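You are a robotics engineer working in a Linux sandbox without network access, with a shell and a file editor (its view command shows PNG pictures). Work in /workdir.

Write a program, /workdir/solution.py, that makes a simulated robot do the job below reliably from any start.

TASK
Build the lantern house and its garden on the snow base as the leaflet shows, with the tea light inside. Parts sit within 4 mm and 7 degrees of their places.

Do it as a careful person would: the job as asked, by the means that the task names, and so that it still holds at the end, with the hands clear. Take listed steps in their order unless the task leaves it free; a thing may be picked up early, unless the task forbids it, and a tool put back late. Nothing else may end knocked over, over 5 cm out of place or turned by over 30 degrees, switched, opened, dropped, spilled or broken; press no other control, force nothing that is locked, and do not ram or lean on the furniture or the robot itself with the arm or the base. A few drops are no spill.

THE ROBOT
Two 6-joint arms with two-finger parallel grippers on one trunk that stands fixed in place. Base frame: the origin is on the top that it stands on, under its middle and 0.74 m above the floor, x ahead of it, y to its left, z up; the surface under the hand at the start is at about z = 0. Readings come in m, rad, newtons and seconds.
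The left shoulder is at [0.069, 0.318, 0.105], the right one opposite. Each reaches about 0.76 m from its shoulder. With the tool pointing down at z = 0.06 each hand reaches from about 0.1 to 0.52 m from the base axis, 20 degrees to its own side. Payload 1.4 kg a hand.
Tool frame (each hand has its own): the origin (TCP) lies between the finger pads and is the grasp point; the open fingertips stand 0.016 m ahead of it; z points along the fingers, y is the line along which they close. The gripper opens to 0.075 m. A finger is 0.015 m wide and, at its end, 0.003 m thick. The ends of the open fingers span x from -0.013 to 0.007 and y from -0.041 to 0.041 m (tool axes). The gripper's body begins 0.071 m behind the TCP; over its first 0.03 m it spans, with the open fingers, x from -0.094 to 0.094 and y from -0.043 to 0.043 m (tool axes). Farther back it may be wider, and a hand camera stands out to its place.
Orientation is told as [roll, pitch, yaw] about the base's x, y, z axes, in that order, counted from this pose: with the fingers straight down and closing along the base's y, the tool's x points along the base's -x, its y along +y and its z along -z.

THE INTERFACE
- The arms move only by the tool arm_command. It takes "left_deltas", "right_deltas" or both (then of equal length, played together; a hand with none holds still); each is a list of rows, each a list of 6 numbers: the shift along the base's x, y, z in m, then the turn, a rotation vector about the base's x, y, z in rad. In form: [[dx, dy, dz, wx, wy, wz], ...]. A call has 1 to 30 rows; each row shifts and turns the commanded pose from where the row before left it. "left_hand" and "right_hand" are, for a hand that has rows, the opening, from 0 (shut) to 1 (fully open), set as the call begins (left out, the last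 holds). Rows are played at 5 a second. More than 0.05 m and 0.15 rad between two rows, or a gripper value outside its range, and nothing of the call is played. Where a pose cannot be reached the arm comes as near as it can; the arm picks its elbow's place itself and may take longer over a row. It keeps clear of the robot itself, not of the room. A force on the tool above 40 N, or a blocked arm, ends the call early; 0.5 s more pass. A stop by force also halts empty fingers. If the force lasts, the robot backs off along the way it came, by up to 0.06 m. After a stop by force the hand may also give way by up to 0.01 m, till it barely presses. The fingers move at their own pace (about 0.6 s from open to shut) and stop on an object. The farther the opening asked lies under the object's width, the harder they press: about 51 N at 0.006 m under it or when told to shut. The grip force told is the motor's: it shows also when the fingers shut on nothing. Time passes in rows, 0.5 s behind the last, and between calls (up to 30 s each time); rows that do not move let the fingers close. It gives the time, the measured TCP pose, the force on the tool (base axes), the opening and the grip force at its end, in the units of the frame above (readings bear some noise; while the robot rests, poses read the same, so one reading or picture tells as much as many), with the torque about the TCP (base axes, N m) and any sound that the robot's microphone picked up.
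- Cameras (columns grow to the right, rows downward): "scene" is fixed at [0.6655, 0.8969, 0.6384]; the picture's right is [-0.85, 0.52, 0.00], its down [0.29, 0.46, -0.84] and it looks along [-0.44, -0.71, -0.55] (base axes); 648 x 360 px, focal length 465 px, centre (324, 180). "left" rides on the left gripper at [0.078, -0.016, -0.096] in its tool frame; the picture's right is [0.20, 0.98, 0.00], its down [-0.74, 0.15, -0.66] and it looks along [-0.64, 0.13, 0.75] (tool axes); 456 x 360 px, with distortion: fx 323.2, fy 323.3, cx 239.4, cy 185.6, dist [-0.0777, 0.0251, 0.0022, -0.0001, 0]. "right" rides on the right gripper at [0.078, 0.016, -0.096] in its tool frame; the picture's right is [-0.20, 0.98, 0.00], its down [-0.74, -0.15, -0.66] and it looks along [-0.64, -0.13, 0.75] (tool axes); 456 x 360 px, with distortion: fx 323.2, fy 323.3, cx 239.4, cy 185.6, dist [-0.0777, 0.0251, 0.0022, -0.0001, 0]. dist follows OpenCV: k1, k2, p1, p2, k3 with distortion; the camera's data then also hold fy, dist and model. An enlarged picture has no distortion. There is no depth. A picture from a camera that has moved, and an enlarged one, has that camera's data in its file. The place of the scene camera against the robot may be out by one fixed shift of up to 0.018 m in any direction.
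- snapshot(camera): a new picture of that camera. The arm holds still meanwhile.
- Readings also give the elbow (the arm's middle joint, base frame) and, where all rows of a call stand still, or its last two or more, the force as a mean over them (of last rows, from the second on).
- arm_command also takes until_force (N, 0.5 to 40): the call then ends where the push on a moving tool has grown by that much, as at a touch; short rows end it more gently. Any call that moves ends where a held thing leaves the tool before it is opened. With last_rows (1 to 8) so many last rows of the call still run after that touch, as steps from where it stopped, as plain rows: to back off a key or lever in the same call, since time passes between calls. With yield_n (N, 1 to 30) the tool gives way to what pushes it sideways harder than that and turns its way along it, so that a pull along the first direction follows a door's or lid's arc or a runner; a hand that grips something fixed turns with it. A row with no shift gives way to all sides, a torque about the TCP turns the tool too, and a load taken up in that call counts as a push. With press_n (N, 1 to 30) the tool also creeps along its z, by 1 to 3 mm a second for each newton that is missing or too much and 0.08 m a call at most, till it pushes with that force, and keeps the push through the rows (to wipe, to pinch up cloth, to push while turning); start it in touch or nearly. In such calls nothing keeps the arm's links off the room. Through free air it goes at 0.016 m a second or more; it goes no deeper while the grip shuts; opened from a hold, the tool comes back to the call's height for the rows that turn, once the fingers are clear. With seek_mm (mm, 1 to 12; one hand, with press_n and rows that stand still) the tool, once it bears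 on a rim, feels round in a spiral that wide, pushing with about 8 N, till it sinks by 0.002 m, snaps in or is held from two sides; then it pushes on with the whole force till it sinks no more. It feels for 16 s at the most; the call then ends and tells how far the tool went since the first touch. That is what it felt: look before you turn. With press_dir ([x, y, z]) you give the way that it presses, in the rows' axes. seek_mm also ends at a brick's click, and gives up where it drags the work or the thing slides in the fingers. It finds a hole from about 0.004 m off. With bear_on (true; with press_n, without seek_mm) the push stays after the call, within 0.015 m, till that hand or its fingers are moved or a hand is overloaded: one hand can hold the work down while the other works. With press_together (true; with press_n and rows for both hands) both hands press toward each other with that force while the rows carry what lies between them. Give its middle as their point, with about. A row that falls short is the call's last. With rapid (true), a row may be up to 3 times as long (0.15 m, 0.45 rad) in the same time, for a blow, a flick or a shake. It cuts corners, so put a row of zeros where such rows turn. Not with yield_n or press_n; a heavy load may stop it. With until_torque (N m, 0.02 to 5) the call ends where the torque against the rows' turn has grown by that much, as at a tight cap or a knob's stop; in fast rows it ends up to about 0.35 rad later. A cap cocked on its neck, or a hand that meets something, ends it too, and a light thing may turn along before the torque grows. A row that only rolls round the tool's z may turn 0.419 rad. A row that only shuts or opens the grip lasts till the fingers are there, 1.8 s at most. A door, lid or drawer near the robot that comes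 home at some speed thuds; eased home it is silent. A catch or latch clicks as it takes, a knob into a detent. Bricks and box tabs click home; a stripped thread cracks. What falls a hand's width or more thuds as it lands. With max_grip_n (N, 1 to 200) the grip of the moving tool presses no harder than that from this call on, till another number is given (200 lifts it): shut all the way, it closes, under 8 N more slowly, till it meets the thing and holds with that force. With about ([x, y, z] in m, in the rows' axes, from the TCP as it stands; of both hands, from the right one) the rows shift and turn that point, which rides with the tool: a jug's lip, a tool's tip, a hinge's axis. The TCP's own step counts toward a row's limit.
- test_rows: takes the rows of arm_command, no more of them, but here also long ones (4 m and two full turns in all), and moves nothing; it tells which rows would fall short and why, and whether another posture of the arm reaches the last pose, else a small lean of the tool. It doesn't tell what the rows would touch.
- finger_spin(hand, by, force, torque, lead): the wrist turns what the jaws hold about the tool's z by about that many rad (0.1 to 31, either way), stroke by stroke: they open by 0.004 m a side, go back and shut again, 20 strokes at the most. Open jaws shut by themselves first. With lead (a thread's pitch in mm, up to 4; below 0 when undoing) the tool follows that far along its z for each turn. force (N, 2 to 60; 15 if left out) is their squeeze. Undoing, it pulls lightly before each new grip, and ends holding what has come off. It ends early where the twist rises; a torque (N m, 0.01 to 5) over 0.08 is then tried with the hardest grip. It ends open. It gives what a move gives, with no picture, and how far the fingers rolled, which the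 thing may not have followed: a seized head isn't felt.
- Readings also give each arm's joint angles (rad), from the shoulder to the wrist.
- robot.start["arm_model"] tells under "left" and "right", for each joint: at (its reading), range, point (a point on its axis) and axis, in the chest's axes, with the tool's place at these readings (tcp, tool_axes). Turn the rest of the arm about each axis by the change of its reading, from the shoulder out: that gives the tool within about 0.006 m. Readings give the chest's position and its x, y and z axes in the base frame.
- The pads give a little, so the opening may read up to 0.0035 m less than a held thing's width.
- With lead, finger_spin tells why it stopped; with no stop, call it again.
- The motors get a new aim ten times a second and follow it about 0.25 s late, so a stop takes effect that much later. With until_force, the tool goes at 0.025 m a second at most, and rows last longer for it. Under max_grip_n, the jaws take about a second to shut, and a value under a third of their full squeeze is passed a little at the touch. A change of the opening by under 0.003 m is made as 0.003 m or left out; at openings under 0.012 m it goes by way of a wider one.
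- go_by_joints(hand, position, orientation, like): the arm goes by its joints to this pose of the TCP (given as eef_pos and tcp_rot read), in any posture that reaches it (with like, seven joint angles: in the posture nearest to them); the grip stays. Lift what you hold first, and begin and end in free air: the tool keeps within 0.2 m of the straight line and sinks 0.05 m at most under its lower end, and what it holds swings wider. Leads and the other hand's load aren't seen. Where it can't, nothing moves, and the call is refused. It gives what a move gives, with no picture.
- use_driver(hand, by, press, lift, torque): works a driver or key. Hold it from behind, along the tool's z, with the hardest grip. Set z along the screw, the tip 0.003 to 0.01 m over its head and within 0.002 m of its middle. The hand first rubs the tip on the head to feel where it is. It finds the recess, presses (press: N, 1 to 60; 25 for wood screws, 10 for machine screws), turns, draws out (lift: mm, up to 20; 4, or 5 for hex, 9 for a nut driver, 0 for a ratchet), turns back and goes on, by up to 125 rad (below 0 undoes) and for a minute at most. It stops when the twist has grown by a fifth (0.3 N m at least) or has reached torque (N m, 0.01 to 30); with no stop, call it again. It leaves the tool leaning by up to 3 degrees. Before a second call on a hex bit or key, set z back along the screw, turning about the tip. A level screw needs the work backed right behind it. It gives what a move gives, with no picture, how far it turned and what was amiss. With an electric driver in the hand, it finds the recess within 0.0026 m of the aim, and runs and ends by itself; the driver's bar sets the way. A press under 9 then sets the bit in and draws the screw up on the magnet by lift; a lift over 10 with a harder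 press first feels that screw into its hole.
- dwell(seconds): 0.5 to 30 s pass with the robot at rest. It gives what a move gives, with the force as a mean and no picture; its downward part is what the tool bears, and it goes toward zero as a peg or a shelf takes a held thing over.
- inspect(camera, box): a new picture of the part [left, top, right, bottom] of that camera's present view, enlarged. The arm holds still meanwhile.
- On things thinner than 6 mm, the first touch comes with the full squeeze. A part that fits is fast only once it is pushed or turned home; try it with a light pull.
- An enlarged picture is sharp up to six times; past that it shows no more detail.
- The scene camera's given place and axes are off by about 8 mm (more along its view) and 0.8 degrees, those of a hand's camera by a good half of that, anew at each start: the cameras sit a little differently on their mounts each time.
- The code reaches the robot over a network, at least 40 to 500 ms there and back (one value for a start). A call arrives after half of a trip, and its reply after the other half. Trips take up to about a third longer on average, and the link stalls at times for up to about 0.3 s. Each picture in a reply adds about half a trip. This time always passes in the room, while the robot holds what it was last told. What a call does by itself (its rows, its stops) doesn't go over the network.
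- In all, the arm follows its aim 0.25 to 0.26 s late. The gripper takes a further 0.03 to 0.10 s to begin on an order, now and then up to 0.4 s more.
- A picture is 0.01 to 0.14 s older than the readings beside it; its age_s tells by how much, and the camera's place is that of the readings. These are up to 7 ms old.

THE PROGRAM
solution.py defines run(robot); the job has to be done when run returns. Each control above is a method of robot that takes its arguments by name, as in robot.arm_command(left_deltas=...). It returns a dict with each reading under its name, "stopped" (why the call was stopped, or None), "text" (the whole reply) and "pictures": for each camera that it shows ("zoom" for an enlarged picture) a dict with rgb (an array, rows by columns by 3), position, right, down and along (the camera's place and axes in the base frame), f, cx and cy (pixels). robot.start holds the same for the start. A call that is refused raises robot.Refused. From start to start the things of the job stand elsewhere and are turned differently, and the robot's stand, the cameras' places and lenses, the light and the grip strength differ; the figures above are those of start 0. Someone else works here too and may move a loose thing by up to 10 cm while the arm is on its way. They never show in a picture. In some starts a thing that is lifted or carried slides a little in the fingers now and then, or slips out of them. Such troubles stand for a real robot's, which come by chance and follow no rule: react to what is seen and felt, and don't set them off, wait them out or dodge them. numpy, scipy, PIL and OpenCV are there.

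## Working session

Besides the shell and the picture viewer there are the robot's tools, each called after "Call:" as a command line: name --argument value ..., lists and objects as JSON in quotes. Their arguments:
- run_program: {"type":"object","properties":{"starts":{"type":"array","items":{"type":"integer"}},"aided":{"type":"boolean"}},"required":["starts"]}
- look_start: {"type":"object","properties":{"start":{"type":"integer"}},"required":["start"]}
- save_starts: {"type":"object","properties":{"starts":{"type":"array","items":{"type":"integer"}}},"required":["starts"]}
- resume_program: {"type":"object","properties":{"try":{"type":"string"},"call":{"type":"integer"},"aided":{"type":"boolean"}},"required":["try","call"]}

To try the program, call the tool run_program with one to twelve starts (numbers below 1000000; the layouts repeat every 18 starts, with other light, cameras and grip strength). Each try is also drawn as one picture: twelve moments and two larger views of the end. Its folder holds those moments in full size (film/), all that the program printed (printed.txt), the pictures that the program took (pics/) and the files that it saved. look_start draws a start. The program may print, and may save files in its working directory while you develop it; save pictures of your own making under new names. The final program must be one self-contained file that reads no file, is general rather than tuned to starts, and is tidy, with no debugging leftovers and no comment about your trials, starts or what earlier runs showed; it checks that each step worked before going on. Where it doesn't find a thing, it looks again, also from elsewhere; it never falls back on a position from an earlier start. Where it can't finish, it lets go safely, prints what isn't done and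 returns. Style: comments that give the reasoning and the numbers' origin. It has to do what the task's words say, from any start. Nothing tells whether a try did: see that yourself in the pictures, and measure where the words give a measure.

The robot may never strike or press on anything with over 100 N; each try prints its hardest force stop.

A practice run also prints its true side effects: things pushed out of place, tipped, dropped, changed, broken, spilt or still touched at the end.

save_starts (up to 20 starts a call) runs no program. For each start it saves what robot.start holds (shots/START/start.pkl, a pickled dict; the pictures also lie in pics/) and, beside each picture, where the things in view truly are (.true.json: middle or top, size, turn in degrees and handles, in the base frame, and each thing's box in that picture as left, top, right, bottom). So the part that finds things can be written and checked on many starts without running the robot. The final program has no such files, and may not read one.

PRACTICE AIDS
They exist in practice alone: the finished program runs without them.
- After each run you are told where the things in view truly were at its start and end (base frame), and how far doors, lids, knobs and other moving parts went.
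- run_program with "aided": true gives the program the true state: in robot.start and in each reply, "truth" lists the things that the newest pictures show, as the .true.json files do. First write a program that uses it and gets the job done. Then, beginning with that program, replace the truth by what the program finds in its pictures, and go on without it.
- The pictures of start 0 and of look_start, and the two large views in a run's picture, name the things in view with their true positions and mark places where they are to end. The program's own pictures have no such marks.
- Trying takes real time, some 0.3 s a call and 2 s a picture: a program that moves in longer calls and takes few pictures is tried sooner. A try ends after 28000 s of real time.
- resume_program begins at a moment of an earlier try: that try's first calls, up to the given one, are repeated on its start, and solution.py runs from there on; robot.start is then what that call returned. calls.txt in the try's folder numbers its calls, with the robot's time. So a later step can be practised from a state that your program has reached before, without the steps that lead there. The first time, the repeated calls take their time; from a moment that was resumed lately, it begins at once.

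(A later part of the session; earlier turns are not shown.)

```bash
cd /workdir; cat src/a_geom.py src/b_kin.py src/c_solid.py
```

```text
import copy
import re

import cv2
import numpy as np
from scipy.linalg import block_diag
from scipy.optimize import least_squares
from scipy.sparse.csgraph import dijkstra
from scipy.spatial.distance import cdist
from scipy.spatial.transform import Rotation

MM = 0.001
DEG = np.pi / 180
EX, EY, EZ = np.eye(3)
LEVEL = np.array([1, 1, 0])
RANDOM = np.random.default_rng(0)


# ---------------------------------------------------------------- geometry

def rot(vector):
    return Rotation.from_rotvec(np.reshape(vector, (-1, 3))).as_matrix().reshape(np.shape(vector) + (3,))


def rotvec(matrix):
    return Rotation.from_matrix(matrix.reshape(-1, 3, 3)).as_rotvec().reshape(matrix.shape[:-1])


def pose(R=None, p=None):
    """4 x 4 pose(s) from rotation(s) and place(s)."""
    R = np.eye(3) if R is None else np.asarray(R, float)
    p = np.zeros(3) if p is None else np.asarray(p, float)
    T = np.zeros(np.broadcast_shapes(R.shape[:-2], p.shape[:-1]) + (4, 4))
    T[..., :3, :3], T[..., :3, 3], T[..., 3, 3] = R, p, 1
    return T


def turn(axis, angle):
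    """Pose(s) turned about coordinate axis 0, 1 or 2."""
    c, s = np.cos(angle), np.sin(angle)
    T = np.zeros(np.shape(angle) + (4, 4))
    i, j = (axis + 1) % 3, (axis + 2) % 3
    T[..., axis, axis] = T[..., 3, 3] = 1
    T[..., i, i], T[..., i, j], T[..., j, i], T[..., j, j] = c, -s, s, c
    return T


def shift(x=0.0, y=0.0, z=0.0):
    return pose(p=np.stack(np.broadcast_arrays(x, y, z), -1))


def standing(x, y, z=0.0, yaw=0.0):
    return shift(x, y, z) @ turn(2, yaw)


def inv(T):
    Rt = np.swapaxes(T[..., :3, :3], -1, -2)
    return pose(Rt, -(Rt @ T[..., :3, 3:])[..., 0])


def apply(T, points):
    """Points (n x 3) carried by one pose, or by each of a stack of poses."""
    return points @ np.swapaxes(T[..., :3, :3], -1, -2) + T[..., None, :3, 3]


def place_of(T):
    return T[..., :3, 3]


def yaw_of(T):
    return np.arctan2(T[..., 1, 0], T[..., 0, 0])


def tilt_of(T):
    return np.arccos(np.clip(T[..., 2, 2], -1, 1))


def dot(a, b):
    return np.einsum("...i,...i", a, b)


def norm(v):
    return np.sqrt(dot(v, v))


def unit(v):
    return v / np.maximum(norm(v), 1e-12)[..., None]


def wrap(angle):
    return (angle + np.pi) % (2 * np.pi) - np.pi


def step_between(A, B):
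    """Shift and turn (base axes) that lead from pose A to pose B: a row of arm_command."""
    return np.concatenate([place_of(B) - place_of(A), rotvec(B[..., :3, :3] @ np.swapaxes(A[..., :3, :3], -1, -2))], -1)


def alike(A, B, length, angle):
    return (norm(step_between(A, B).reshape(2, 3)) < [length, angle]).all()


def stepped(T, step):
    step = np.asarray(step, float)
    return pose(rot(step[..., 3:]) @ T[..., :3, :3], place_of(T) + step[..., :3])


def moved(T, step, frame):
    """The pose after a step along and about the axes of another frame."""
    return frame @ stepped(np.eye(4), step) @ inv(frame) @ T


def step_in(frame, A, B):
    """The step along and about the frame's axes that moves pose A to B."""
    return step_between(np.eye(4), inv(frame) @ B @ inv(A) @ frame)


def spread_in(frame, spread, own_frame):
    """A covariance of steps along and about the axes of its own frame, told in another."""
    T = inv(frame) @ own_frame
    R = T[:3, :3]
    change = np.block([[R, np.cross(place_of(T), R.T).T], [0 * R, R]])
    return change @ spread @ change.T


def spread_about(axis, along, across):
    """A covariance with one standard deviation along the axis and another across it."""
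    return across ** 2 * np.eye(3) + (along ** 2 - across ** 2) * np.outer(unit(axis), unit(axis))


def line(A, B, length, angle):
    """Poses from just after A up to B, at most `length` and `angle` apart."""
    step = step_between(A, B)
    n = int(max(1, np.ceil(max(norm(step[:3]) / length, norm(step[3:]) / angle) - 1e-6)))
    return stepped(A, np.arange(1, n + 1)[:, None] / n * step)


def combinations(*axes):
    """Every combination of the given values, one flat array for each axis."""
    return [a.ravel() for a in np.meshgrid(*axes, indexing="ij")]


# ---------------------------------------------------------------- the arms
# Link lengths and joint ranges are those of robot.start["arm_model"], brought to the upright posture.

HANDS = ("left", "right")
SIDE = {"left": 1, "right": -1}
UPPER_ARM, FOREARM, WRIST_DROP = 0.264, (0.245, 0.06), 0.074
SHOULDER_OFFSET = 0.02
WRIST_TO_TCP = np.array([-0.044, 0.0, -0.1663])
JOINT_LOW = np.array([-2.583, -1.536, 0.035, -1.536, 0.035, -2.059])
JOINT_HIGH = np.array([3.019, 2.059, 3.054, 1.536, 3.107, 2.059])
FINGERS_DOWN = pose(np.diag([-1.0, 1.0, -1.0]))
FULL_GAP = 0.075


def arm_foot(hand):
    return np.array([0.06, 0.3 * SIDE[hand], 0.105])


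def link_frames(hand, q):
    """Frames of upper arm, forearm, wrist link and tool for joint angles q (... x 6)."""
    s = -SIDE[hand]                                      # the left arm counts three joints the other way
    upper = pose(p=arm_foot(hand)) @ turn(2, s * q[..., 0]) @ shift(x=SHOULDER_OFFSET) @ turn(1, q[..., 1])
    fore = upper @ shift(z=UPPER_ARM) @ turn(1, q[..., 2] - np.pi / 2)
    wrist = fore @ shift(FOREARM[0], 0, FOREARM[1]) @ turn(1, q[..., 3] - np.pi / 2) @ shift(z=-WRIST_DROP)
    tool = (wrist @ turn(0, -s * (q[..., 4] - np.pi / 2)) @ turn(2, -s * q[..., 5])
            @ pose(p=WRIST_TO_TCP) @ FINGERS_DOWN)
    return upper, fore, wrist, tool


def forward(hand, q):
    return link_frames(hand, q)[-1]


def inverse(hand, T):
    """Joint angles for tool pose(s) T, and how far (rad) they stay from the ends of their ranges."""
    s = -SIDE[hand]
    R = (T @ FINGERS_DOWN)[..., :3, :3]
    w = place_of(T) - R @ WRIST_TO_TCP - arm_foot(hand)
    swing = np.arctan2(w[..., 1], w[..., 0])
    M = turn(2, -swing)[..., :3, :3] @ R
    pitch = np.arctan2(M[..., 0, 2], M[..., 2, 2])
    side = -np.arcsin(np.clip(M[..., 1, 2], -1, 1))
    roll = np.arctan2(M[..., 1, 0], M[..., 1, 1])
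    x = np.hypot(w[..., 0], w[..., 1]) - SHOULDER_OFFSET + WRIST_DROP * np.sin(pitch)
    z = w[..., 2] + WRIST_DROP * np.cos(pitch)
    fore = np.hypot(*FOREARM)
    cos_bend = (x * x + z * z - UPPER_ARM ** 2 - fore ** 2) / (2 * UPPER_ARM * fore)
    bend = np.arccos(np.clip(cos_bend, -1, 1))
    q2 = np.arctan2(x, z) - np.arctan2(fore * np.sin(bend), UPPER_ARM + fore * np.cos(bend))
    q3 = bend + np.arctan2(FOREARM[1], FOREARM[0])
    q = np.stack([s * swing, q2, q3, wrap(pitch - q2 - q3 + np.pi), np.pi / 2 - s * side, -s * roll], -1)
    return q, np.where(np.abs(cos_bend) < 1, joint_room(q), -1.0)


def hand_reach(q):
    """How far out from the shoulder the elbow lies, and from the elbow the wrist's last joint."""
    pitch = q[..., 1] + q[..., 2]
    fore = FOREARM[0] * np.sin(pitch) - FOREARM[1] * np.cos(pitch) + WRIST_DROP * np.sin(pitch + q[..., 3])
    return UPPER_ARM * np.sin(q[..., 1]), fore


def joint_room(q):
    """Distance (rad) from the joints' ends. Singular postures count as ends: a nearly straight elbow, a wrist bent
    far aside and a wrist over the foot."""
    room = np.minimum(q - JOINT_LOW, JOINT_HIGH - q).min(-1)
    return np.min([room, q[..., 2] - 0.5, 1.1 - np.abs(q[..., 4] - np.pi / 2), 10 * (sum(hand_reach(q)) - 0.02)], 0)


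# ---------------------------------------------------------------- paints
# Brightness when lit, red against green and blue against green (logarithms, for a picture scaled to white), then how
# far brightness and colour stray. Measured on the things in pictures from both hands, under different lights.

WHITE = (0.05, -0.01, 0.01, 0.2, 0.05)
RED = (-0.9, 0.87, 0.05, 0.3, 0.14)
DARK_GREEN = (-1.0, -0.45, -0.23, 0.3, 0.1)
LIGHT_GREEN = (-0.75, -0.34, -0.48, 0.3, 0.09)
ORANGE = (-0.7, 0.52, -0.42, 0.35, 0.11)
GOLD = (-0.5, 0.27, -0.9, 0.35, 0.2)
AMBER = (-0.45, 0.24, -0.55, 0.3, 0.12)
BLUE = (-0.75, -0.42, 0.52, 0.35, 0.2)
SLATE = (-1.05, -0.07, 0.09, 0.3, 0.05)
BLACK = (-1.25, -0.01, 0.02, 0.3, 0.07)
WOOD = (-0.7, 0.28, -0.31, 0.3, 0.07)
BEECH = (-0.55, 0.25, -0.28, 0.3, 0.05)
BIRCH = (-0.25, 0.13, -0.23, 0.25, 0.06)
OAK = (-0.5, 0.16, -0.22, 0.25, 0.05)


# ---------------------------------------------------------------- solids
# A solid gives distances (for clearance and for what hides what), points on its skin (for colours and for carried
# things) and edges (for fitting it into a picture). An edge is a row of five vectors and a colour: its place, its
# direction, the normals of its two faces, and the way out of the solid.

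def along(corners, spacing, closed=True):
    """Points spread along a polygon, and the direction of its side at each."""
    points, directions = [], []
    for a, b in zip(corners, np.roll(corners, -1, 0) if closed else corners[1:]):
        n = max(1, int(round(norm(b - a) / spacing)))
        points.append(a + ((np.arange(n) + 0.5) / n)[:, None] * (b - a))
        directions.append(np.tile(unit(b - a), (n, 1)))
    return np.vstack(points), np.vstack(directions)


def edge_rows(point, direction, face_a, face_b, out=None):
    out = face_a + face_b if out is None else out
    return np.stack(np.broadcast_arrays(point, direction, face_a, face_b, out), -2).reshape(-1, 5, 3)


def carried(T, rows):
    """Rows of one place and some directions, seen from the frame that T leads to."""
    rows = rows @ T[:3, :3].T
    rows[:, 0] += place_of(T)
    return rows


def swept(vectors, angles):
    """Vectors turned about z by each of the angles."""
    return apply(turn(2, angles), vectors)


class Solid:
    """An outline (mm, in x and z, anticlockwise) extruded along y or, with no thickness, turned about z."""
    CELL, BORDER = 0.4 * MM, 0.02

    def __init__(self, outline, thickness=None, paint=WHITE, at=None):
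        flat = np.array(outline, float) * MM
        self.corners = np.insert(flat, 1, 0, 1)
        self.half = None if thickness is None else thickness * MM / 2
        self.paint, self.at = paint, np.eye(4) if at is None else at
        self.size = np.ptp(flat, axis=0).max()
        if not self.half:
            flat = np.vstack([flat, flat[::-1] * [-1, 1]])
        self.low, self.high = flat.min(0) - self.BORDER, flat.max(0) + self.BORDER
        self.cell = max(self.CELL, self.size / 400)
        mask = np.zeros(np.ceil((self.high - self.low) / self.cell).astype(int)[::-1] + 1, np.uint8)
        cv2.fillPoly(mask, [np.round((flat - self.low) / self.cell * 16).astype(np.int32)], 1, shift=4)
        outside, inside = (cv2.distanceTransform(m, cv2.DIST_L2, cv2.DIST_MASK_PRECISE) for m in (1 - mask, mask))
        self.table = np.where(mask, 1 - inside, outside) * self.cell

    def distance(self, points):
        """Signed distance from the solid."""
        points = (points - place_of(self.at)) @ self.at[:3, :3]
        u = points[..., 0] if self.half else np.hypot(points[..., 0], points[..., 1])
        v = points[..., 2]
        uc, vc = np.clip(u, self.low[0], self.high[0]), np.clip(v, self.low[1], self.high[1])
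        d = self.table[((vc - self.low[1]) / self.cell + 0.5).astype(int), ((uc - self.low[0]) / self.cell + 0.5).astype(int)]
        d = d + 0.85 * np.hypot(u - uc, v - vc)
        if not self.half:
            return d
        e = np.abs(points[..., 1]) - self.half
        return np.minimum(np.maximum(d, e), 0) + np.hypot(np.maximum(d, 0), np.maximum(e, 0))

    def skin(self, spacing):
        """Rows of a point on the surface and the normal there, about evenly spread."""
        rim, direction = along(self.corners, spacing, closed=bool(self.half))
        rows = np.stack([rim, np.cross(EY, direction)], 1)
        if self.half:
            x, z = combinations(*(np.arange(a + spacing / 2, b, spacing) for a, b in zip(rim.min(0)[::2], rim.max(0)[::2])))
            grid = np.stack([x, 0 * x, z], -1)
            grid = grid[self.distance(apply(self.at, grid)) < 0]
            layers = along(np.outer([-1, 1], self.half * EY), spacing, closed=False)[0]
            rows = [rows + [y, 0 * y] for y in layers]
            rows += [np.stack([grid + s * self.half * EY, 0 * grid + s * EY], 1) for s in (-1, 1)]
        else:
            rows = [swept(row, np.linspace(0, 2 * np.pi, int(2 * np.pi * row[0, 0] / spacing) + 1, endpoint=False) + k)
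                    for k, row in enumerate(rows)]
        return carried(self.at, np.vstack(rows))

    def edges(self, coarseness=1):
        spacing = max(2 * MM, self.size / 45) * coarseness
        point, direction = along(self.corners, spacing, closed=bool(self.half))
        normal = np.cross(EY, direction)
        ahead = unit(np.roll(self.corners, -1, 0) - self.corners)
        behind = np.roll(ahead, 1, 0)
        convex = np.cross(ahead, behind)[:, 1] > 1e-6
        if not self.half:
            convex &= self.corners[:, 0] > 0
        corner, before, after = self.corners[convex], np.cross(EY, behind[convex]), np.cross(EY, ahead[convex])
        if self.half:
            rows = [edge_rows(point + s * self.half * EY, direction, s * EY, normal) for s in (-1, 1)]
            rows += [edge_rows(corner + y, EY, before, after)
                     for y in along(np.outer([-1, 1], self.half * EY), spacing, closed=False)[0]]
        else:
            half_facet = np.pi / max(12, int(min(48, 2 * np.pi * self.corners[:, 0].max() / (1.5 * MM)) / coarseness))
            a = np.arange(half_facet, 2 * np.pi, 2 * half_facet)
            rows = [edge_rows(swept(point, a), swept(direction, a), swept(normal, a - half_facet), swept(normal, a + half_facet)),
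                    edge_rows(swept(corner, a), swept(EY[None], a), swept(before, a), swept(after, a))]
        return carried(self.at, np.vstack(rows))


class Mark:
    """A line (mm) drawn on a flat face; seen from the side of `facing`, the paint lies to its left."""

    def __init__(self, corners, facing, paint, closed=True):
        self.corners, self.facing, self.paint, self.closed = np.array(corners, float) * MM, facing, paint, closed
        self.at = np.eye(4)

    def edges(self):
        point, direction = along(self.corners, 2.5 * MM, self.closed)
        return carried(self.at, edge_rows(point, direction, self.facing, np.zeros(3), np.cross(direction, self.facing)))


class Body:
    """The shape of a thing: solids, and marks on them, in one frame. Its sketch is a coarse set of its main edges."""

    def __init__(self, *pieces):
        self.pieces = pieces
        self.solids = [p for p in pieces if isinstance(p, Solid)]
        self.skin, self.skin_paint = painted(self.solids, [s.skin(max(4 * MM, s.size / 18)) for s in self.solids])
        self.dots, self.top = self.skin[::len(self.skin) // 40 + 1, 0], self.skin[self.skin[:, 1, 2] > 0.5, 0]
        self.edges, self.edge_paint = painted(pieces, [p.edges() for p in pieces])
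        plain = [s for s in self.solids if s.size > 5 * MM]
        self.sketch, self.sketch_paint = painted(plain, [s.edges(coarseness=4) for s in plain])
        self.lumps, self.paints = [s.edges(coarseness=4)[:, 0] for s in plain], {s.paint for s in plain}
        self.middle = (self.edges[:, 0].min(0) + self.edges[:, 0].max(0)) / 2
        self.radius = norm(self.edges[:, 0] - self.middle).max()

    def distance(self, points):
        return np.min([np.ones(points.shape[:-1])] + [s.distance(points) for s in self.solids], 0)

    def pieces_at(self, T):
        pieces = [copy.copy(p) for p in self.pieces]
        for piece in pieces:
            piece.at = T @ piece.at
        return pieces


def painted(pieces, rows):
    """The rows of all the pieces in one array, and the paint of each row."""
    paints = np.repeat([p.paint for p in pieces], [len(r) for r in rows], 0)
    return np.vstack(rows or [np.zeros((0, 2, 3))]), paints.astype(np.float32)


class Balls:
    """A cluster of balls that can stand in for a body as an obstacle."""

    def __init__(self, centres, radii):
        self.centres, self.radii, self.middle = centres, radii, centres.mean(0)
        self.radius = (norm(centres - self.middle) + radii).max()

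    def distance(self, points):
        batches = np.array_split(points.reshape(-1, 3), points.size // 10000 + 1)
        return np.concatenate([(cdist(batch, self.centres) - self.radii).min(1) for batch in batches]).reshape(points.shape[:-1])


def rectangle(x0, x1, z0, z1):
    return [(x0, z0), (x1, z0), (x1, z1), (x0, z1)]


def arc(radius, x, z, first, last, count):
    return [(x + radius * np.cos(a), z + radius * np.sin(a)) for a in np.linspace(first, last, count) * DEG]


def mirrored(right_half):
    return right_half + [(-x, z) for x, z in right_half[::-1] if x > 0]


def block(length, width, height, paint=WHITE):
    return Solid(rectangle(-length / 2, length / 2, 0, height), width, paint)


def turned(profile, paint=WHITE, at=None):
    return Solid([(0, profile[0][1])] + profile + [(0, profile[-1][1])], None, paint, at)


def rod(radius, z0, z1, paint=WHITE, at=None):
    return turned([(radius, z0), (radius, z1)], paint, at)


def clearances(centres, radii, obstacles, enough=0.04):
    """Least gap between each set of balls (k x n x 3) and each obstacle (body, pose, extra margin), up to `enough`."""
    gaps = np.full((len(centres), len(obstacles)), float(enough))
    flat = centres.reshape(-1, 3)
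    all_radii = np.tile(radii, len(centres))
    squares = (flat ** 2).sum(-1)
    for k, (body, T, margin) in enumerate(obstacles):
        middle = apply(T, body.middle[None])[0]
        near = np.nonzero(squares - 2 * flat @ middle + middle @ middle < (body.radius + margin + enough + all_radii) ** 2)[0]
        if len(near):
            np.minimum.at(gaps[:, k], near // len(radii), body.distance(apply(inv(T), flat[near])) - all_radii[near] - margin)
    return gaps


def clearance(*args):
    return clearances(*args).min(1)


def hidden(eye, points, obstacles):
    """Which of the points one of the obstacles hides from the eye, or each from its own."""
    length = norm(eye - points)
    ray = (eye - points) / length[:, None]
    result = np.zeros(len(points), bool)
    for body, T, _ in obstacles:
        to_middle = apply(T, body.middle[None])[0] - points
        nearest = (to_middle * ray).sum(1)
        half_chord = np.sqrt(np.maximum(body.radius ** 2 - (to_middle ** 2).sum(1) + nearest ** 2, 0))
        first, last = np.maximum(nearest - half_chord, 0), np.minimum(nearest + half_chord, length)
        k = np.nonzero((last > first) & ~result)[0]
        steps = first[k, None] + (last - first)[k, None] * np.linspace(0, 1, 40) ** 1.4
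        samples = points[k, None] + steps[..., None] * ray[k, None]
        result[k] = (body.distance(apply(inv(T), samples)) <= 0).any(1)
    return result
```

```bash
cd /workdir; cat src/d_kit.py src/d_tool.py
```

```text
# ---------------------------------------------------------------- the kit
# Sizes are in mm, measured by fitting each shape to close pictures of the part; the places are the leaflet's.
# A part's origin is the middle of its foot. The base's x runs to the right and its y away from the garden path.

BASE_TOP, TAB, PEG_DEPTH = 20, 9.5, 10
WELL, WELL_RADIUS, WELL_DEPTH = (-5, 15), 19.7, 7
SLOTS = {"left wall": (-47.5, 15, 90), "right wall": (37.5, 15, 90), "red gable": (-5, -27, 0),
         "white gable": (-5, 57, 0), "fence": (-78, -66, 0)}
HOLES = {"star": (-98, -18), "small tree": (95, 50), "tall tree": (-98, 45), "snowman": (92, -40)}
RACK_SLOTS = {"white gable": 105, "red gable": 50, "right wall": -5, "left wall": -60, "fence": -115}
BLOCK_TOP = 16
STAR_HOLE = (35, 0)


def spot(x, y, z, yaw=0):
    return standing(x * MM, y * MM, z * MM, yaw * DEG)


def cut(x, y, length, width, top, paint):
    """The rim of a rectangular opening in a top face."""
    return Mark([(u, v, top) for u, v in rectangle(x - length / 2, x + length / 2, y - width / 2, y + width / 2)[::-1]], EZ, paint)


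def bore(x, y, radius, top, paint):
    return Mark([(u, v, top) for u, v in arc(radius, x, y, 360, 20, 18)], EZ, paint)


def ball(radius, z):
    return turned(arc(radius, 0, z, -80, 80, 17))


def peg(top):
    return turned([(3, 0), (4, 1), (4, top)], WOOD)


def plate(right_half, paint, *windows):
    """A plate on its tab. Heights count from the shoulder; the windows are printed on both faces."""
    pieces = [Solid(mirrored([(x, z + TAB) for x, z in right_half]), 5, paint),
              Solid(mirrored([(23.7, 0), (24.9, 1.2), (24.9, TAB + 1)]), 4.6, BIRCH)]
    for x0, x1, z0, z1 in windows:
        for s in (1, -1):
            pieces.append(Mark([(s * x, -s * 2.5, z + TAB) for x, z in rectangle(x0, x1, z0, z1)[::-1]], -s * EY, paint))
    return pieces


def base_body():
    slots = [cut(x, y, *((5.4, 50.4) if yaw else (50.4, 5.4)), BASE_TOP, WHITE) for x, y, yaw in SLOTS.values()]
    holes = [bore(x, y, 4.25, BASE_TOP, WHITE) for x, y in HOLES.values()]
    path = cut(-5, -57.5, 28, 51, BASE_TOP, WHITE)
    slab = Solid(rectangle(-130, 130, 2.5, BASE_TOP), 170)  # it stands on low feet
    return Body(slab, bore(*WELL, WELL_RADIUS, BASE_TOP, WHITE), path, *slots, *holes)


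def fence_body():
    pickets = [p for x in (30, 15, 0) for p in ((x + 4, 8), (x + 4, 30.5), (x, 35), (x - 4, 30.5), (x - 4, 8))]
    return Body(*plate([(36, 0), (36, 8)] + pickets[:-2], WOOD), Solid(rectangle(-36, 36, 18.5 + TAB, 24.3 + TAB), 4, WOOD))


def roof_body():
    """The ridge runs along x."""
    slopes = Solid([(0, 57.6), (57.5, 0), (60, 2.6), (0, 62.6), (-60, 2.6), (-57.5, 0)], 110, SLATE, spot(0, 0, 0, 90))
    return Body(slopes, Solid(rectangle(-55, 55, 59, 79), 18), bore(0, 0, 4.3, 79, WHITE))


def star_body():
    points = [arc((18, 7.9)[k % 2], 0, 95, 90 + 36 * k, 0, 1)[0] for k in range(10)]
    return Body(peg(89), Solid(points, 9, GOLD))


def snowman_body():
    """He looks along -y."""
    nose = turned([(2.2, 12), (0.3, 22)], ORANGE, spot(0, 0, 54.1) @ turn(0, np.pi / 2))
    return Body(peg(11), ball(18, 27.8), ball(13, 54.1), rod(11.4, 42.6, 45.7, BLUE),
                turned([(3, 66), (3, 74.5), (1.5, 76)], WOOD), nose)


# Points of the snowman's nose, eyes and buttons, and their paints.
FACE = np.array([(0, -y, 54.1) for y in range(14, 20)]
                + [(4.7, -12, 58.5), (-4.7, -12, 58.5), (0, -16.7, 20), (0, -18.6, 27), (0, -17.6, 33.8)]) * MM
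FACE_PAINTS = np.array([ORANGE] * 6 + [BLACK] * 5)


def leaflet_body():
    """The board leans back from y = -96 at its foot to y = 96 at its top."""
    return Body(Solid([(-96.5, 2), (-93, 0), (96.5, 263), (93, 265)], 420, WHITE, turn(2, np.pi / 2)))


class Seat:
    """A place for a part on a host (None for the table). A tab or peg sinks into it by `depth`; with none, the part is
    only laid there. It comes down off the place by `aside` (the host's axes), clear of its neighbours."""

    def __init__(self, host, on_host, depth=0, aside=(0, 0, 0)):
        self.host, self.on_host, self.depth, self.own_aside = host, on_host, depth * MM, np.array(aside) * MM

    @property
    def pose(self):
        return self.on_host if self.host is None else self.host.pose @ self.on_host

    @property
    def aside(self):
        return self.pose[:3, :3] @ self.own_aside


class Thing:
    """Something on the table. Its pose is kept against its `host`: the thing or the arm that bears it, if any."""

    def __init__(self, name, body, turns=1, rests=(0,), grips=(), guises=None):
        self.name, self.body, self.grips = name, body, grips
        self.squeeze = 15 if name == "tea light" else 40  # newtons; its shell is thin plastic, and all else is wood
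        self.printed, self.flat = name in ("leaflet", *SLOTS), name in ("star", *SLOTS)
        self.turns, self.guises = (turn(2, np.arange(n) * 2 * np.pi / n) for n in (turns, guises or turns))
        self.has_face = len(self.turns) < len(self.guises)
        self.rests = np.array([shift(z=-apply(T, body.edges[:, 0])[:, 2].min(initial=0)) @ T for T in turn(0, np.array(rests) * DEG)])
        self.host, self.on_host, self.lost = None, None, False
        self.home, self.spares, self.target = None, [], None   # its seat in the leaflet, others that fit it, the next one

    @property
    def pose(self):
        return self.on_host if self.host is None else self.host.pose @ self.on_host

    @pose.setter
    def pose(self, T):
        self.on_host = T if self.host is None else inv(self.host.pose) @ T

    @property
    def root(self):
        return self.host.root if isinstance(self.host, Thing) else self

    @property
    def placed(self):
        """Whether it has a pose at all, be it only the one where it was last seen."""
        return self.root.on_host is not None

    @property
    def found(self):
        return self.placed and not self.root.lost

    @property
    def at_home(self):
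        return self.host is self.home.host and norm(self.miss(self.home)[:3]) < 0.01

    def put(self, host, T):
        self.host, self.lost = host, False
        self.pose = T

    def level(self):
        """Lay a board flat on the table again, after looks that have placed it against one arm's posture."""
        self.pose = standing(*place_of(self.pose)[:2], 0, yaw_of(self.pose))

    def sunk_by(self, T):
        """How far under the table it would reach with this pose. A picture tells a distance only to some millimetres."""
        return -apply(T, self.body.dots)[:, 2].min(initial=0)

    def lose(self):
        self.put(None, self.pose)
        self.lost = True

    def miss(self, seat, T=None):
        """The step from the thing's place on the seat to where its middle is, or is with pose T, for the best of its like turns."""
        middle = shift(z=self.body.middle[2])
        steps = step_between(np.eye(4), inv(seat.pose @ self.turns @ middle) @ (self.pose if T is None else T) @ middle)
        return steps[norm(steps[:, 3:]).argmin()] * [1, 1, 1, 1, 1, len(self.turns) < ROUND]

    def within(self, seat, length, tilt, T=None):
        miss = self.miss(seat, T)
        return norm(miss[:3]) < length and norm(miss[3:5]) < tilt


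ROUND = 24                                               # a round part is tried at so many turns about its axis


def grip(z, width, price=0.0, x=0, tips=8, turn_by=0):
    """The fingers close on a point (x, z) of the part, along its y unless turned, and reach `tips` beyond it."""
    return spot(x, 0, z, turn_by), width * MM, tips * MM, price


def kit():
    """The things by name, the parts in the leaflet's order.

    turns: in how many turns about its axis a part is the same. guises: in how many its outline alone is.
    rests: the tilts (degrees) at which it can rest.
    """
    gable = [(45, 0), (45, 65), (0, 110)]
    wall = Body(*plate([(39, 0), (39, 62.5)], RED, (4.9, 31.4, 20.5, 48.8), (-31.4, -4.9, 20.5, 48.8)))
    tea_light = Body(turned([(18, 0), (19, 1), (19, 18.3), (18, 20)]), turned([(2.8, 20), (4.5, 26), (3.2, 32), (0.5, 38)], AMBER))
    small_tree = [(16.5, 20), (16.5, 23), (9.9, 38.3), (13.1, 38.3), (5.9, 55.4), (8.5, 55.4), (1.1, 75)]
    tall_tree = [(22, 20), (22, 25), (13.3, 50), (17.5, 50), (7.85, 78), (11.3, 78), (1, 110)]
    tab_grip = grip(1.5, 49.8, 2, tips=2.5, turn_by=90)        # for a plate that lies flat
    corner_grip = grip(12, 5, 3, 27)                           # for one that has fallen and leans on something
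    wall_grips = [grip(52, 5), grip(52, 5, 2, 27), corner_grip, tab_grip]
    gable_grips = [grip(95, 5), grip(78, 5, 0.2), grip(62, 5, 0.5, 25), corner_grip, tab_grip]
    things = [
        Thing("base", base_body(), guises=2),
        Thing("leaflet", leaflet_body()),
        Thing("rack", Body(block(110, 270, BLOCK_TOP, BEECH), *(cut(0, y, 50.4, 5.4, BLOCK_TOP, BEECH) for y in RACK_SLOTS.values()))),
        Thing("garden block", Body(block(115, 210, BLOCK_TOP, BEECH))),
        Thing("tea light", tea_light, ROUND, (0, 90), [grip(16, 38, tips=5)]),
        Thing("left wall", wall, 2, (0, 90), wall_grips),
        Thing("right wall", wall, 2, (0, 90), wall_grips),
        Thing("red gable", Body(*plate(gable, RED, (-15.2, 15.2, 0.5, 47.5), (-13.2, 13.2, 55.7, 84))), 2, (0, 90), gable_grips),
        Thing("white gable", Body(*plate(gable, WHITE, (-15.2, 15.2, 33.7, 66))), 2, (0, 90), gable_grips),
        Thing("roof", roof_body(), 2, (0,), [grip(72, 18), grip(72, 18, 2, 32)]),
        Thing("chimney", Body(peg(11.5), rod(8.5, 11.5, 39, ORANGE), rod(10.4, 39, 42.5)), ROUND, (0, 86, 180),
              [grip(40.5, 20.8), grip(17, 17, 3, tips=5), grip(5, 8, 3, tips=4)]),
        # A tree is held by its widest rim. Higher up, the fingertips may wedge on the cone below and press it down.
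        # One that lies in a tight corner can be fetched out by its peg.
        Thing("tall tree", Body(peg(20), turned(tall_tree, DARK_GREEN)), ROUND, (0, 100),
              [grip(23, 44, tips=5), grip(50, 35, 5, tips=4), grip(9, 8, 2, tips=6)]),
        Thing("small tree", Body(peg(20), turned(small_tree, LIGHT_GREEN)), ROUND, (0, 102),
              [grip(22, 33, tips=5), grip(38.5, 26.2, 6, tips=3), grip(9, 8, 2, tips=6)]),
        Thing("star", star_body(), 2, (0, 90),
              [grip(95, 9), grip(60, 8, 1), *(grip(z, 8, 1.5, tips=4, turn_by=90) for z in (20, 45))]),
        Thing("snowman", snowman_body(), 1, (0, 102), [grip(27.8, 36, tips=7), grip(54.1, 26, 2.5, tips=5)], guises=ROUND),
        Thing("fence", fence_body(), 2, (0, 90), [grip(32, 5), grip(32, 5, 0.5, 15), grip(32, 5, 1, 28), tab_grip]),
        Thing("hat", Body(turned([(13.5, 0), (13.5, 3), (9.5, 3), (9.5, 18)], BLACK)), ROUND, (0, 105, 180),
              [grip(14, 19, tips=7), grip(1.5, 27, 5, tips=4)]),
    ]
    things = {thing.name: thing for thing in things}
    base, holes = things["base"], []
    for name, (x, y, yaw) in SLOTS.items():
        thing, outward = things[name], {"red gable": -8, "white gable": 8}.get(name, 0)
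        thing.home = Seat(base, spot(x, y, BASE_TOP - TAB, yaw), TAB, (0, outward, 0))
        thing.host, thing.on_host = things["rack"], spot(0, RACK_SLOTS[name], BLOCK_TOP - TAB)
        thing.spares = [Seat(thing.host, spot(0, y, BLOCK_TOP - TAB), TAB) for y in RACK_SLOTS.values()]
    for name, (x, y) in HOLES.items():
        things[name].home = Seat(base, spot(x, y, BASE_TOP - PEG_DEPTH), PEG_DEPTH)
        holes.append(things[name].home)
    for name in (*HOLES, "chimney"):
        things[name].spares = [Seat(base, hole.on_host, PEG_DEPTH) for hole in holes]
    # The gripper is just as wide as the way past the star, so the fence goes in leaning away by half its slot's play.
    things["fence"].home.on_host = things["fence"].home.on_host @ turn(0, 2.5 * DEG)
    things["tea light"].home = Seat(base, spot(*WELL, BASE_TOP - WELL_DEPTH), WELL_DEPTH)
    things["roof"].home = Seat(base, spot(*WELL, 73, 90), 7)   # blocks under its slopes sink between the gables
    things["chimney"].home = Seat(things["roof"], spot(0, 0, 67.5), 11.5)
    things["hat"].home = Seat(things["snowman"], spot(0, 0, 67), 9)
    things["star"].host, things["star"].on_host = things["garden block"], spot(*STAR_HOLE, BLOCK_TOP - PEG_DEPTH)
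    return things


# ---------------------------------------------------------------- the gripper and the links
# A finger (mm, tool frame), measured in side views of the gripper. One edge runs straight along x = 6; the columns
# give z, the x of the slanted edge and the thickness.

FINGER = np.array([(16, -5.3, 2.6), (0, -19.5, 5.4), (-9.6, -29, 7.2), (-30, -49, 14.8), (-40, -60, 20),
                   (-58, -93, 28), (-70, -93, 30)]) * MM
FINGER_EDGE = 6 * MM
FINGERTIP = np.array([-1.5, 0, 16]) * MM                 # the middle of the pads, drawn out to the tips' level


def finger_balls():
    """Balls (x, y, z, radius) that fill the finger at +y when it is shut."""
    balls = []
    for z in np.array([14.5, 9, 2, -6, -15, -25, -36, -48, -60]) * MM:
        radius = np.interp(-z, -FINGER[:, 0], FINGER[:, 2]) / 2
        far = np.interp(radius / 2 - z, -FINGER[:, 0], FINGER[:, 1])
        count = int(np.ceil((FINGER_EDGE - far - 2 * radius) / max(0.006, 1.3 * radius))) + 1
        balls += [(x, radius, z, radius) for x in np.linspace(far + radius, FINGER_EDGE - radius, count)]
    return np.array(balls)


FINGER_BALLS = finger_balls()
# The fingers' carriages reach across the gap between them, from 62 mm behind the TCP on.
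PALM_BALLS = np.array([(x, y, -0.074, 0.012) for x in np.linspace(-0.083, -0.007, 6) for y in np.linspace(-0.033, 0.033, 5)]
                      + [(0.004, y, -0.067, 0.007) for y in np.linspace(-0.024, 0.024, 9)]
                      + [(-0.044, 0, z, 0.032) for z in (-0.112, -0.14, -0.17)] + [(-0.083, 0, -0.1, 0.018)])
LINK_BALLS = (np.array([(0, 0, z, 0.045) for z in np.linspace(0.05, UPPER_ARM, 5)]),
              np.array([(x, 0, 0.06, 0.045) for x in np.linspace(0.03, FOREARM[0], 6)]),
              np.array([(0, 0, 0.035, 0.04), (0.045, 0, 0, 0.04), (0.045, 0, 0.035, 0.035)]))
LINK_COUNT = sum(map(len, LINK_BALLS))


def tool_balls(hand, gap):
    """Balls that fill the gripper with its fingers `gap` apart, and the camera on its stalk."""
    finger = FINGER_BALLS + [0, gap / 2, 0, 0]
    stalk = np.linspace([-0.01, 0, -0.12, 0.008], [0.065, -0.014 * SIDE[hand], -0.11, 0.008], 7)
    camera = [(0.084, -0.018 * SIDE[hand], -0.108, 0.019)]
    return np.vstack([finger, finger * [1, -1, 1, 1], PALM_BALLS, stalk, camera])


def finger_lines(gap):
    """The edges of both fingers that the hand's own camera sees against the table."""
    z, far, thickness = FINGER[:4].T
    outer = np.stack([0 * z + FINGER_EDGE, gap / 2 + thickness, z], 1)[::-1]
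    inner = np.stack([far, 0 * z + gap / 2, z], 1)
    tip = [(FINGER_EDGE, gap / 2, z[0])]
    marks = []
    for s in (1, -1):
        marks.append(Mark((np.vstack([outer, tip]) * [1, s, 1] / MM)[::s], EX, BLACK, closed=False))
        marks.append(Mark((np.vstack([tip, inner]) * [1, s, 1] / MM)[::s], -s * EY, BLACK, closed=False))
    return Body(*marks)


def gripper_lumps(gap):
    """Corners of convex lumps that together cover what the camera sees of its own gripper."""
    rings = [[(x, gap / 2 + y, z) for x in (FINGER_EDGE, far) for y in (0, thickness)] for z, far, thickness in FINGER]
    lumps = [np.array(a + b) * [1, s, 1] for a, b in zip(rings, rings[1:]) for s in (1, -1)]
    return lumps + [np.stack(combinations([-0.094, 0.006], [-0.046, 0.046], [-0.062, -0.08]), 1)]
```

```bash
cd /workdir; cat src/e_vision.py
```

```text
# ---------------------------------------------------------------- pictures

FAINT_EDGE = 0.03                                        # change of colour a pixel, against the colour, of a faint edge
SHADE = np.float32([1, -0.04, 0.07])
EDGE_BIAS = 0.4 * MM                                     # chamfers and shade move an outline by this much
EDGE_NOISE = 1.0                                         # pixels; generous, as neighbouring edge points err alike


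def likeness(tones, paint, upward=0.0):
    """How well (0 to 1) each tone agrees with a paint, or with its own row of paints.

    The less a face points upward, the darker it may be; shade is warm, as it is lit by the oak top.
    """
    paint = np.asarray(paint, np.float32)
    miss = tones - paint[..., :3]
    shade = np.clip(-miss[..., 0], 0, 1 - 0.7 * np.float32(upward))
    miss = (miss + shade[..., None] * SHADE) / paint[..., [3, 4, 4]]
    return np.exp(-dot(miss, miss) / 4)


def sample(image, pixels, outside=None):
    """The image's values at pixels (... x 2) that need not be whole."""
    flat = np.reshape(pixels, (-1, 2))
    grid = np.zeros((len(flat) // 512 + 1, 512, 2), np.float32)
    grid.reshape(-1, 2)[:len(flat)] = flat
    values = cv2.remap(image, grid, None, cv2.INTER_LINEAR, borderValue=outside or 0,
                       borderMode=cv2.BORDER_REPLICATE if outside is None else cv2.BORDER_CONSTANT)
    return values.reshape((-1,) + image.shape[2:])[:len(flat)].reshape(np.shape(pixels)[:-1] + image.shape[2:])


class Lens:
    def __init__(self, data):
        self.focal = np.array([data["f"], data.get("fy") or data["f"]])
        self.centre = np.array([data["cx"], data["cy"]])
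        self.distortion = np.zeros(5) if data.get("dist") is None else np.array(data["dist"])
        self.size = np.array(np.shape(data["rgb"])[1::-1])

    def bend(self, xy):
        k1, k2, p1, p2, _ = self.distortion
        x, y = xy[..., 0], xy[..., 1]
        r2 = x * x + y * y
        grow = 1 + k1 * r2 + k2 * r2 * r2
        return np.stack([x * grow + 2 * p1 * x * y + p2 * (r2 + 2 * x * x), y * grow + p1 * (r2 + 2 * y * y) + 2 * p2 * x * y], -1)

    def pixels(self, seen):
        """Pixels of points given in the camera's frame."""
        return self.bend(np.clip(seen[..., :2] / np.maximum(seen[..., 2:], MM), -3, 3)) * self.focal + self.centre

    def rays(self, pixels):
        xy = bent = (pixels - self.centre) / self.focal
        for _ in range(3):
            xy = xy + bent - self.bend(xy)
        return np.insert(xy, 2, 1, -1)

    def cover(self, lumps, grow):
        """A mask of the convex lumps with these corners (camera frame), grown by some pixels."""
        mask = np.zeros(self.size[::-1], np.uint8)
        for corners in lumps:
            corners = corners[corners[:, 2] > 0.01]
            if len(corners):
                cv2.fillConvexPoly(mask, cv2.convexHull(np.round(self.pixels(corners)).astype(np.int32)), 1)
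        return cv2.dilate(mask, np.ones((2 * grow + 1,) * 2, np.uint8)).astype(np.float32)


class Picture:
    """`pose` is the camera's; `blind` marks the pixels of the own gripper and `known` those that need no explaining."""

    def __init__(self, data, pose):
        self.lens, self.pose = Lens(data), pose
        self.rgb = np.asarray(data["rgb"], np.float32)
        self.blind = np.zeros(self.rgb.shape[:2], np.float32)
        self.scale_to(self.white())
        self.table = likeness(self.tones, OAK, 1)
        self.known = self.table.copy()

    def scale_to(self, white):
        logs = np.log(self.rgb / white + 0.06).astype(np.float32)
        self.tones = np.dstack([logs.mean(-1), logs[..., 0] - logs[..., 1], logs[..., 2] - logs[..., 1]])

    def balance(self, points):
        """Glare on the oak misleads; where these points of a white top are in view, the lighter ones tell white better."""
        pixels = self.pixels(points)
        pixels = pixels[self.shows(pixels)]
        tones = sample(self.tones, pixels)
        pixels = pixels[(norm(tones[:, 1:]) < 0.2) & (tones[:, 0] > -0.9)]
        if len(pixels) > 10:
            self.scale_to(np.percentile(sample(self.rgb, pixels), 80, 0))

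    def white(self):
        """Exposure and colour cast change from picture to picture; the oak top, or else the lightest spot, tells them."""
        colours = self.rgb[::3, ::3].reshape(-1, 3) + 1
        red, blue = np.log(colours[:, 0] / colours[:, 1]), np.log(colours[:, 2] / colours[:, 1])
        oak = (np.abs(red - blue - 0.55) < 0.2) & (np.abs(red - 0.17) < 0.12) & (colours[:, 1] > 40)
        return np.median(colours[oak], 0) / [0.63, 0.52, 0.39] if oak.mean() > 0.03 else np.percentile(colours, 97, 0)

    def pixels(self, points):
        return self.lens.pixels((points - place_of(self.pose)) @ self.pose[:3, :3])

    def on_level(self, pixels, height):
        """Where the rays through these pixels reach the given height."""
        ray = self.lens.rays(pixels) @ self.pose[:3, :3].T
        return place_of(self.pose) + ray * ((height - self.pose[2, 3]) / np.minimum(ray[..., 2], -0.05))[..., None]

    def shows(self, pixels):
        return sample(self.blind, pixels, outside=1) < 0.01

    def explain(self, lumps, paints=None):
        """Mark the pixels that these convex lumps cover as known, so that a search is not drawn to them.

        With paints, pixels of other colours stay unexplained: they belong to something in front."""
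        at = np.nonzero(self.lens.cover([apply(inv(self.pose), lump) for lump in lumps], 2))
        like = 1 if paints is None else 2 * np.max([likeness(self.tones[at], paint) for paint in paints], 0)
        self.known[at] = np.maximum(self.known[at], np.minimum(like, 1))

    def news(self, pixels, paints):
        """How much these pixels speak for something of these paints that is not yet known."""
        return likeness(sample(self.tones, pixels), paints) * (1 - sample(self.known, pixels, outside=1))


# ---------------------------------------------------------------- fitting a body's edges into pictures

def outward(rows, eye):
    """The direction across each edge, square to the line of sight, that leads out of the body."""
    point, direction, _, _, out = rows.transpose(1, 0, 2)
    across = unit(np.cross(direction, point - eye))
    return across * np.where(dot(across, out) < 0, -1, 1)[:, None]


class Outline:
    """The edges of a body that a picture should show, and where along each one's normal the picture has an edge."""

    def __init__(self, picture, body, T, obstacles, reach, marks=True):
        eye = place_of(inv(T) @ picture.pose)
        point, _, face_a, face_b, _ = body.edges.transpose(1, 0, 2)
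        front_a, front_b = (dot(eye - point, face) > 0 for face in (face_a, face_b))
        crease = front_a & front_b & (dot(face_a, face_b) < 0.5)
        k = np.nonzero(((front_a != front_b) | crease) & (face_b.any(1) | marks))[0]
        k = k[picture.shows(picture.pixels(apply(T, point[k])))]
        lifted = apply(T, point[k] + 0.7 * MM * unit(face_a[k] + face_b[k]))
        k = k[~hidden(place_of(picture.pose), lifted, [(body, T, 0), *obstacles])]
        rows = carried(T, body.edges[k])
        out = outward(rows, place_of(picture.pose))
        a_within = np.where(crease[k], dot(rows[:, 2] - rows[:, 3], out) < 0, front_a[k])
        self.picture, self.points, self.paints, self.creases = picture, point[k], body.edge_paint[k], crease[k]
        self.upward = np.where(a_within[:, None], rows[:, 2:4, 2], rows[:, 3:1:-1, 2])
        self.pixels, self.normals = picture.pixels(rows[:, 0]), unit((out @ picture.pose[:3, :3])[:, :2])
        self.targets, self.plain = self.find(reach)

    def find(self, reach):
        """The likeliest edge within `reach` pixels of each point, and how plain it is (0 to 1)."""
        steps = np.arange(-2 * reach - 6, 2 * reach + 7) / 2
        pixels = self.pixels[:, None] + steps[:, None] * self.normals[:, None]
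        sideways = self.normals[:, None, ::-1] * [1, -1]
        colours = sum(sample(self.picture.rgb, pixels + s * sideways) for s in (-1, 0, 1)) / 3
        smooth = colours[:, :-2] + 2 * colours[:, 1:-1] + colours[:, 2:]
        slope = norm(smooth[:, 2:] - smooth[:, :-2])[:, 3:-3] / 4
        middle, before, after = slope[:, 1:-1], slope[:, :-2], slope[:, 2:]
        contrast = middle / (norm(colours[:, :-12] + colours[:, 12:]) / 2 + 30)
        tones, seen = sample(self.picture.tones, pixels), self.picture.shows(pixels)
        inner, outer = (likeness(tones, self.paints[:, None], self.upward[:, n, None]) for n in (0, 1))
        inner, outer = np.maximum(inner[:, :-12], inner[:, 2:-10]), outer[:, 12:]
        plain = contrast ** 2 / (contrast ** 2 + FAINT_EDGE ** 2) * (0.1 + 0.9 * inner)
        plain *= (middle >= before) & (middle > after) & seen[:, 2:-10] & seen[:, 10:-2]
        beyond = np.where(self.creases[:, None], 0.2 + outer, 1 - 0.6 * outer)
        best = (plain * beyond * contrast ** 0.3 * np.exp(-(steps[6:-6] / reach) ** 2)).argmax(1)
        at = np.arange(len(best)), best
        peak = np.clip((after - before)[at] / np.maximum(2 * middle - before - after, 1e-6)[at] / 4, -0.25, 0.25)
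        return self.pixels + (steps[6:-6][best] + peak)[:, None] * self.normals, plain[at]

    def linearise(self, T, frame):
        """How each edge's miss (pixels) changes with a small step of the pose T in `frame`, and the miss itself."""
        points = apply(T, self.points)
        seen = apply(inv(self.picture.pose), points)
        pull = np.c_[self.normals, -dot(self.normals, seen[:, :2]) / seen[:, 2]] * self.picture.lens.focal[0] / seen[:, 2:]
        pull = pull @ (inv(self.picture.pose) @ frame)[:3, :3]
        return np.c_[pull, np.cross(apply(inv(frame), points), pull)], dot(self.targets - self.picture.pixels(points), self.normals)


class Fit:
    """A pose fitted to edges: of the `expected` edge points, a number (`count`) or share (`support`) were met."""

    def __init__(self, body, T, pictures, doubt, frame=None, reaches=(6, 4, 3, 2, 2), obstacles=(), start=None, zoom=1):
        """T is the pose expected, to within `doubt`: three shifts and three turns about the axes of `frame`.

        Edges are sought within ever fewer pixels, `zoom` times as many at first. Marks lie too close together for that."""
        prior = np.diag(np.asarray(doubt, float) ** -2)
        self.frame = frame = pose(p=apply(T, body.middle[None])[0]) if frame is None else frame
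        self.pose = T if start is None else start
        for reach, factor in zip(reaches, np.geomspace(zoom, 1, len(reaches))):
            marks, reach = reach <= 6 or not body.solids, round(reach * factor)
            self.outlines = [Outline(picture, body, self.pose, obstacles, reach, marks) for picture in pictures]
            plain = np.concatenate([o.plain for o in self.outlines])
            for scale in reach * np.array([0.6, 0.35, 0.25, 0.25]):
                A, miss = (np.concatenate(x) for x in zip(*(o.linearise(self.pose, frame) for o in self.outlines)))
                weight = plain / (1 + (miss / scale) ** 2) ** 2 / EDGE_NOISE ** 2
                self.information = (A.T * weight) @ A
                step = np.linalg.solve(self.information + prior, (A.T * weight) @ miss - prior @ step_in(frame, T, self.pose))
                self.pose = moved(self.pose, step, frame)
        slack = np.maximum(1, EDGE_BIAS * norm(A[:, :3]))
        met = ((plain > 0.3) & (np.abs(miss) < slack))[~np.concatenate([o.creases for o in self.outlines])]
        self.expected, self.count, self.support = len(met), met.sum(), met.sum() / (len(met) + 5)
        self.spread = np.linalg.inv(self.information + prior)

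    def merit(self):
        return self.count * self.support


# ---------------------------------------------------------------- searching pictures for a body

def agreement(pictures, body, poses, depth):
    """For each pose, how far the pictures show the body's paints up to `depth` inside its outline and not outside."""
    total, weight = np.zeros(len(poses)), np.zeros(len(poses))
    point, _, face_a, face_b, _ = body.sketch.transpose(1, 0, 2)
    depths = depth * (0.618 * np.arange(len(point)) % 1)
    for picture in pictures:
        seen = inv(picture.pose) @ poses
        middle = apply(seen, body.middle[None])[:, 0]
        bound = picture.lens.size / 2 + picture.lens.focal * body.radius / np.maximum(middle[:, 2:], 0.05) / 2
        near = np.nonzero((np.abs(picture.lens.pixels(middle) - picture.lens.size / 2) < bound).all(1))[0]
        eye = place_of(inv(seen[near]))
        front_a, front_b = (eye @ face.T > dot(point, face) for face in (face_a, face_b))
        k, j = np.nonzero(front_a != front_b)
        out = outward(body.sketch[j], eye[k]) * (depths[j] + 1.5 * norm(point[j] - eye[k]) / picture.lens.focal[0])[:, None]
        R, p = seen[near, :3, :3][k], seen[near, :3, 3][k]
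        inner, outer = (picture.lens.pixels(np.einsum("nij,nj->ni", R, point[j] + s * out) + p) for s in (-1, 1))
        share = picture.shows(inner) / np.bincount(k)[k]
        value = picture.news(inner, body.sketch_paint[j]) * (1 - 0.95 * picture.news(outer, body.sketch_paint[j]))
        total[near] += np.bincount(k, share * value, len(near))
        weight[near] += np.bincount(k, share, len(near))
    return total / (weight + 0.5)


def guesses(pictures, body, rests, count):
    """Resting poses that lay a random point of the body's skin on a random pixel of that paint."""
    poses = []
    paints, which = np.unique(body.skin_paint, axis=0, return_inverse=True)
    for n, paint in enumerate(paints):
        pixels = [np.stack(combinations(*(np.arange(1, size, 2) for size in p.lens.size)), 1) for p in pictures]
        odds = [p.news(at, paint) ** 3 * p.shows(at) for p, at in zip(pictures, pixels)]
        for picture, at, chance in zip(pictures, pixels, odds):
            share = int(count / len(paints) * np.sqrt(chance.sum()) / (sum(np.sqrt(x.sum()) for x in odds) + 1))
            if share:
                T = turn(2, RANDOM.uniform(0, 2 * np.pi, share)) @ RANDOM.choice(rests, share)
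                point = apply(T, RANDOM.choice(body.skin[which == n, :1], share))[:, 0]
                ground = picture.on_level(RANDOM.choice(at, share, p=chance / chance.sum()), point[:, 2])
                poses.append(pose(p=(ground - point) * LEVEL) @ T)
    return np.vstack(poses + [np.zeros((0, 4, 4))])


def tumbles(thing, count=3000):
    """Ways in which a fallen thing may lie or lean, with its lowest point on the table or on a board."""
    T = pose(Rotation.random(count, RANDOM).as_matrix())
    T[::3] = RANDOM.choice(thing.rests, len(T[::3]))
    return shift(z=RANDOM.choice([0, BLOCK_TOP, BASE_TOP], count) * MM - apply(T, thing.body.dots)[..., 2].min(1)) @ T


def refine(pictures, thing, poses, possible, loose=0.0, keep=4):
    """The best few distinct poses, with their agreement, after shaking the guesses about less and less.

    They stay on their level unless `loose` lets them rise and tilt, at 1 as freely as they shift and turn.
    """
    body = thing.body
    marks = body.middle + body.radius * np.eye(3)
    for size, count in ((0.3, 48), (0.2, 32), (0.13, 20), (0.08, 12), (0.05, 8), (0.03, 6), (0.015, keep)):
        poses = poses[possible(poses)]
        batches = np.array_split(poses, len(poses) // 1000 + 1)
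        value = np.concatenate([agreement(pictures, body, batch, max(size, 0.1) * body.radius) for batch in batches])
        order = np.argsort(-value)[:1000]
        places, best = apply(poses, marks), []
        while len(order) and len(best) < count:
            best.append(order[0])
            twins = apply(poses[order[0]] @ thing.guises, marks)
            order = order[norm(places[order, None] - twins).max(2).min(1) > 0.5 * body.radius]
        poses, value = poses[best], value[best]
        if count == keep or not len(poses):
            return poses, value
        poses = np.repeat(poses, 900 // count, 0)
        shake = RANDOM.normal(size=(len(poses), 6)) * size * RANDOM.uniform(0.1, 1, (len(poses), 1))
        shake[::900 // count] = 0
        shake *= [body.radius, body.radius, loose * body.radius, loose, loose, 1]
        poses = stepped(poses @ pose(p=body.middle), shake) @ pose(p=-body.middle)
```

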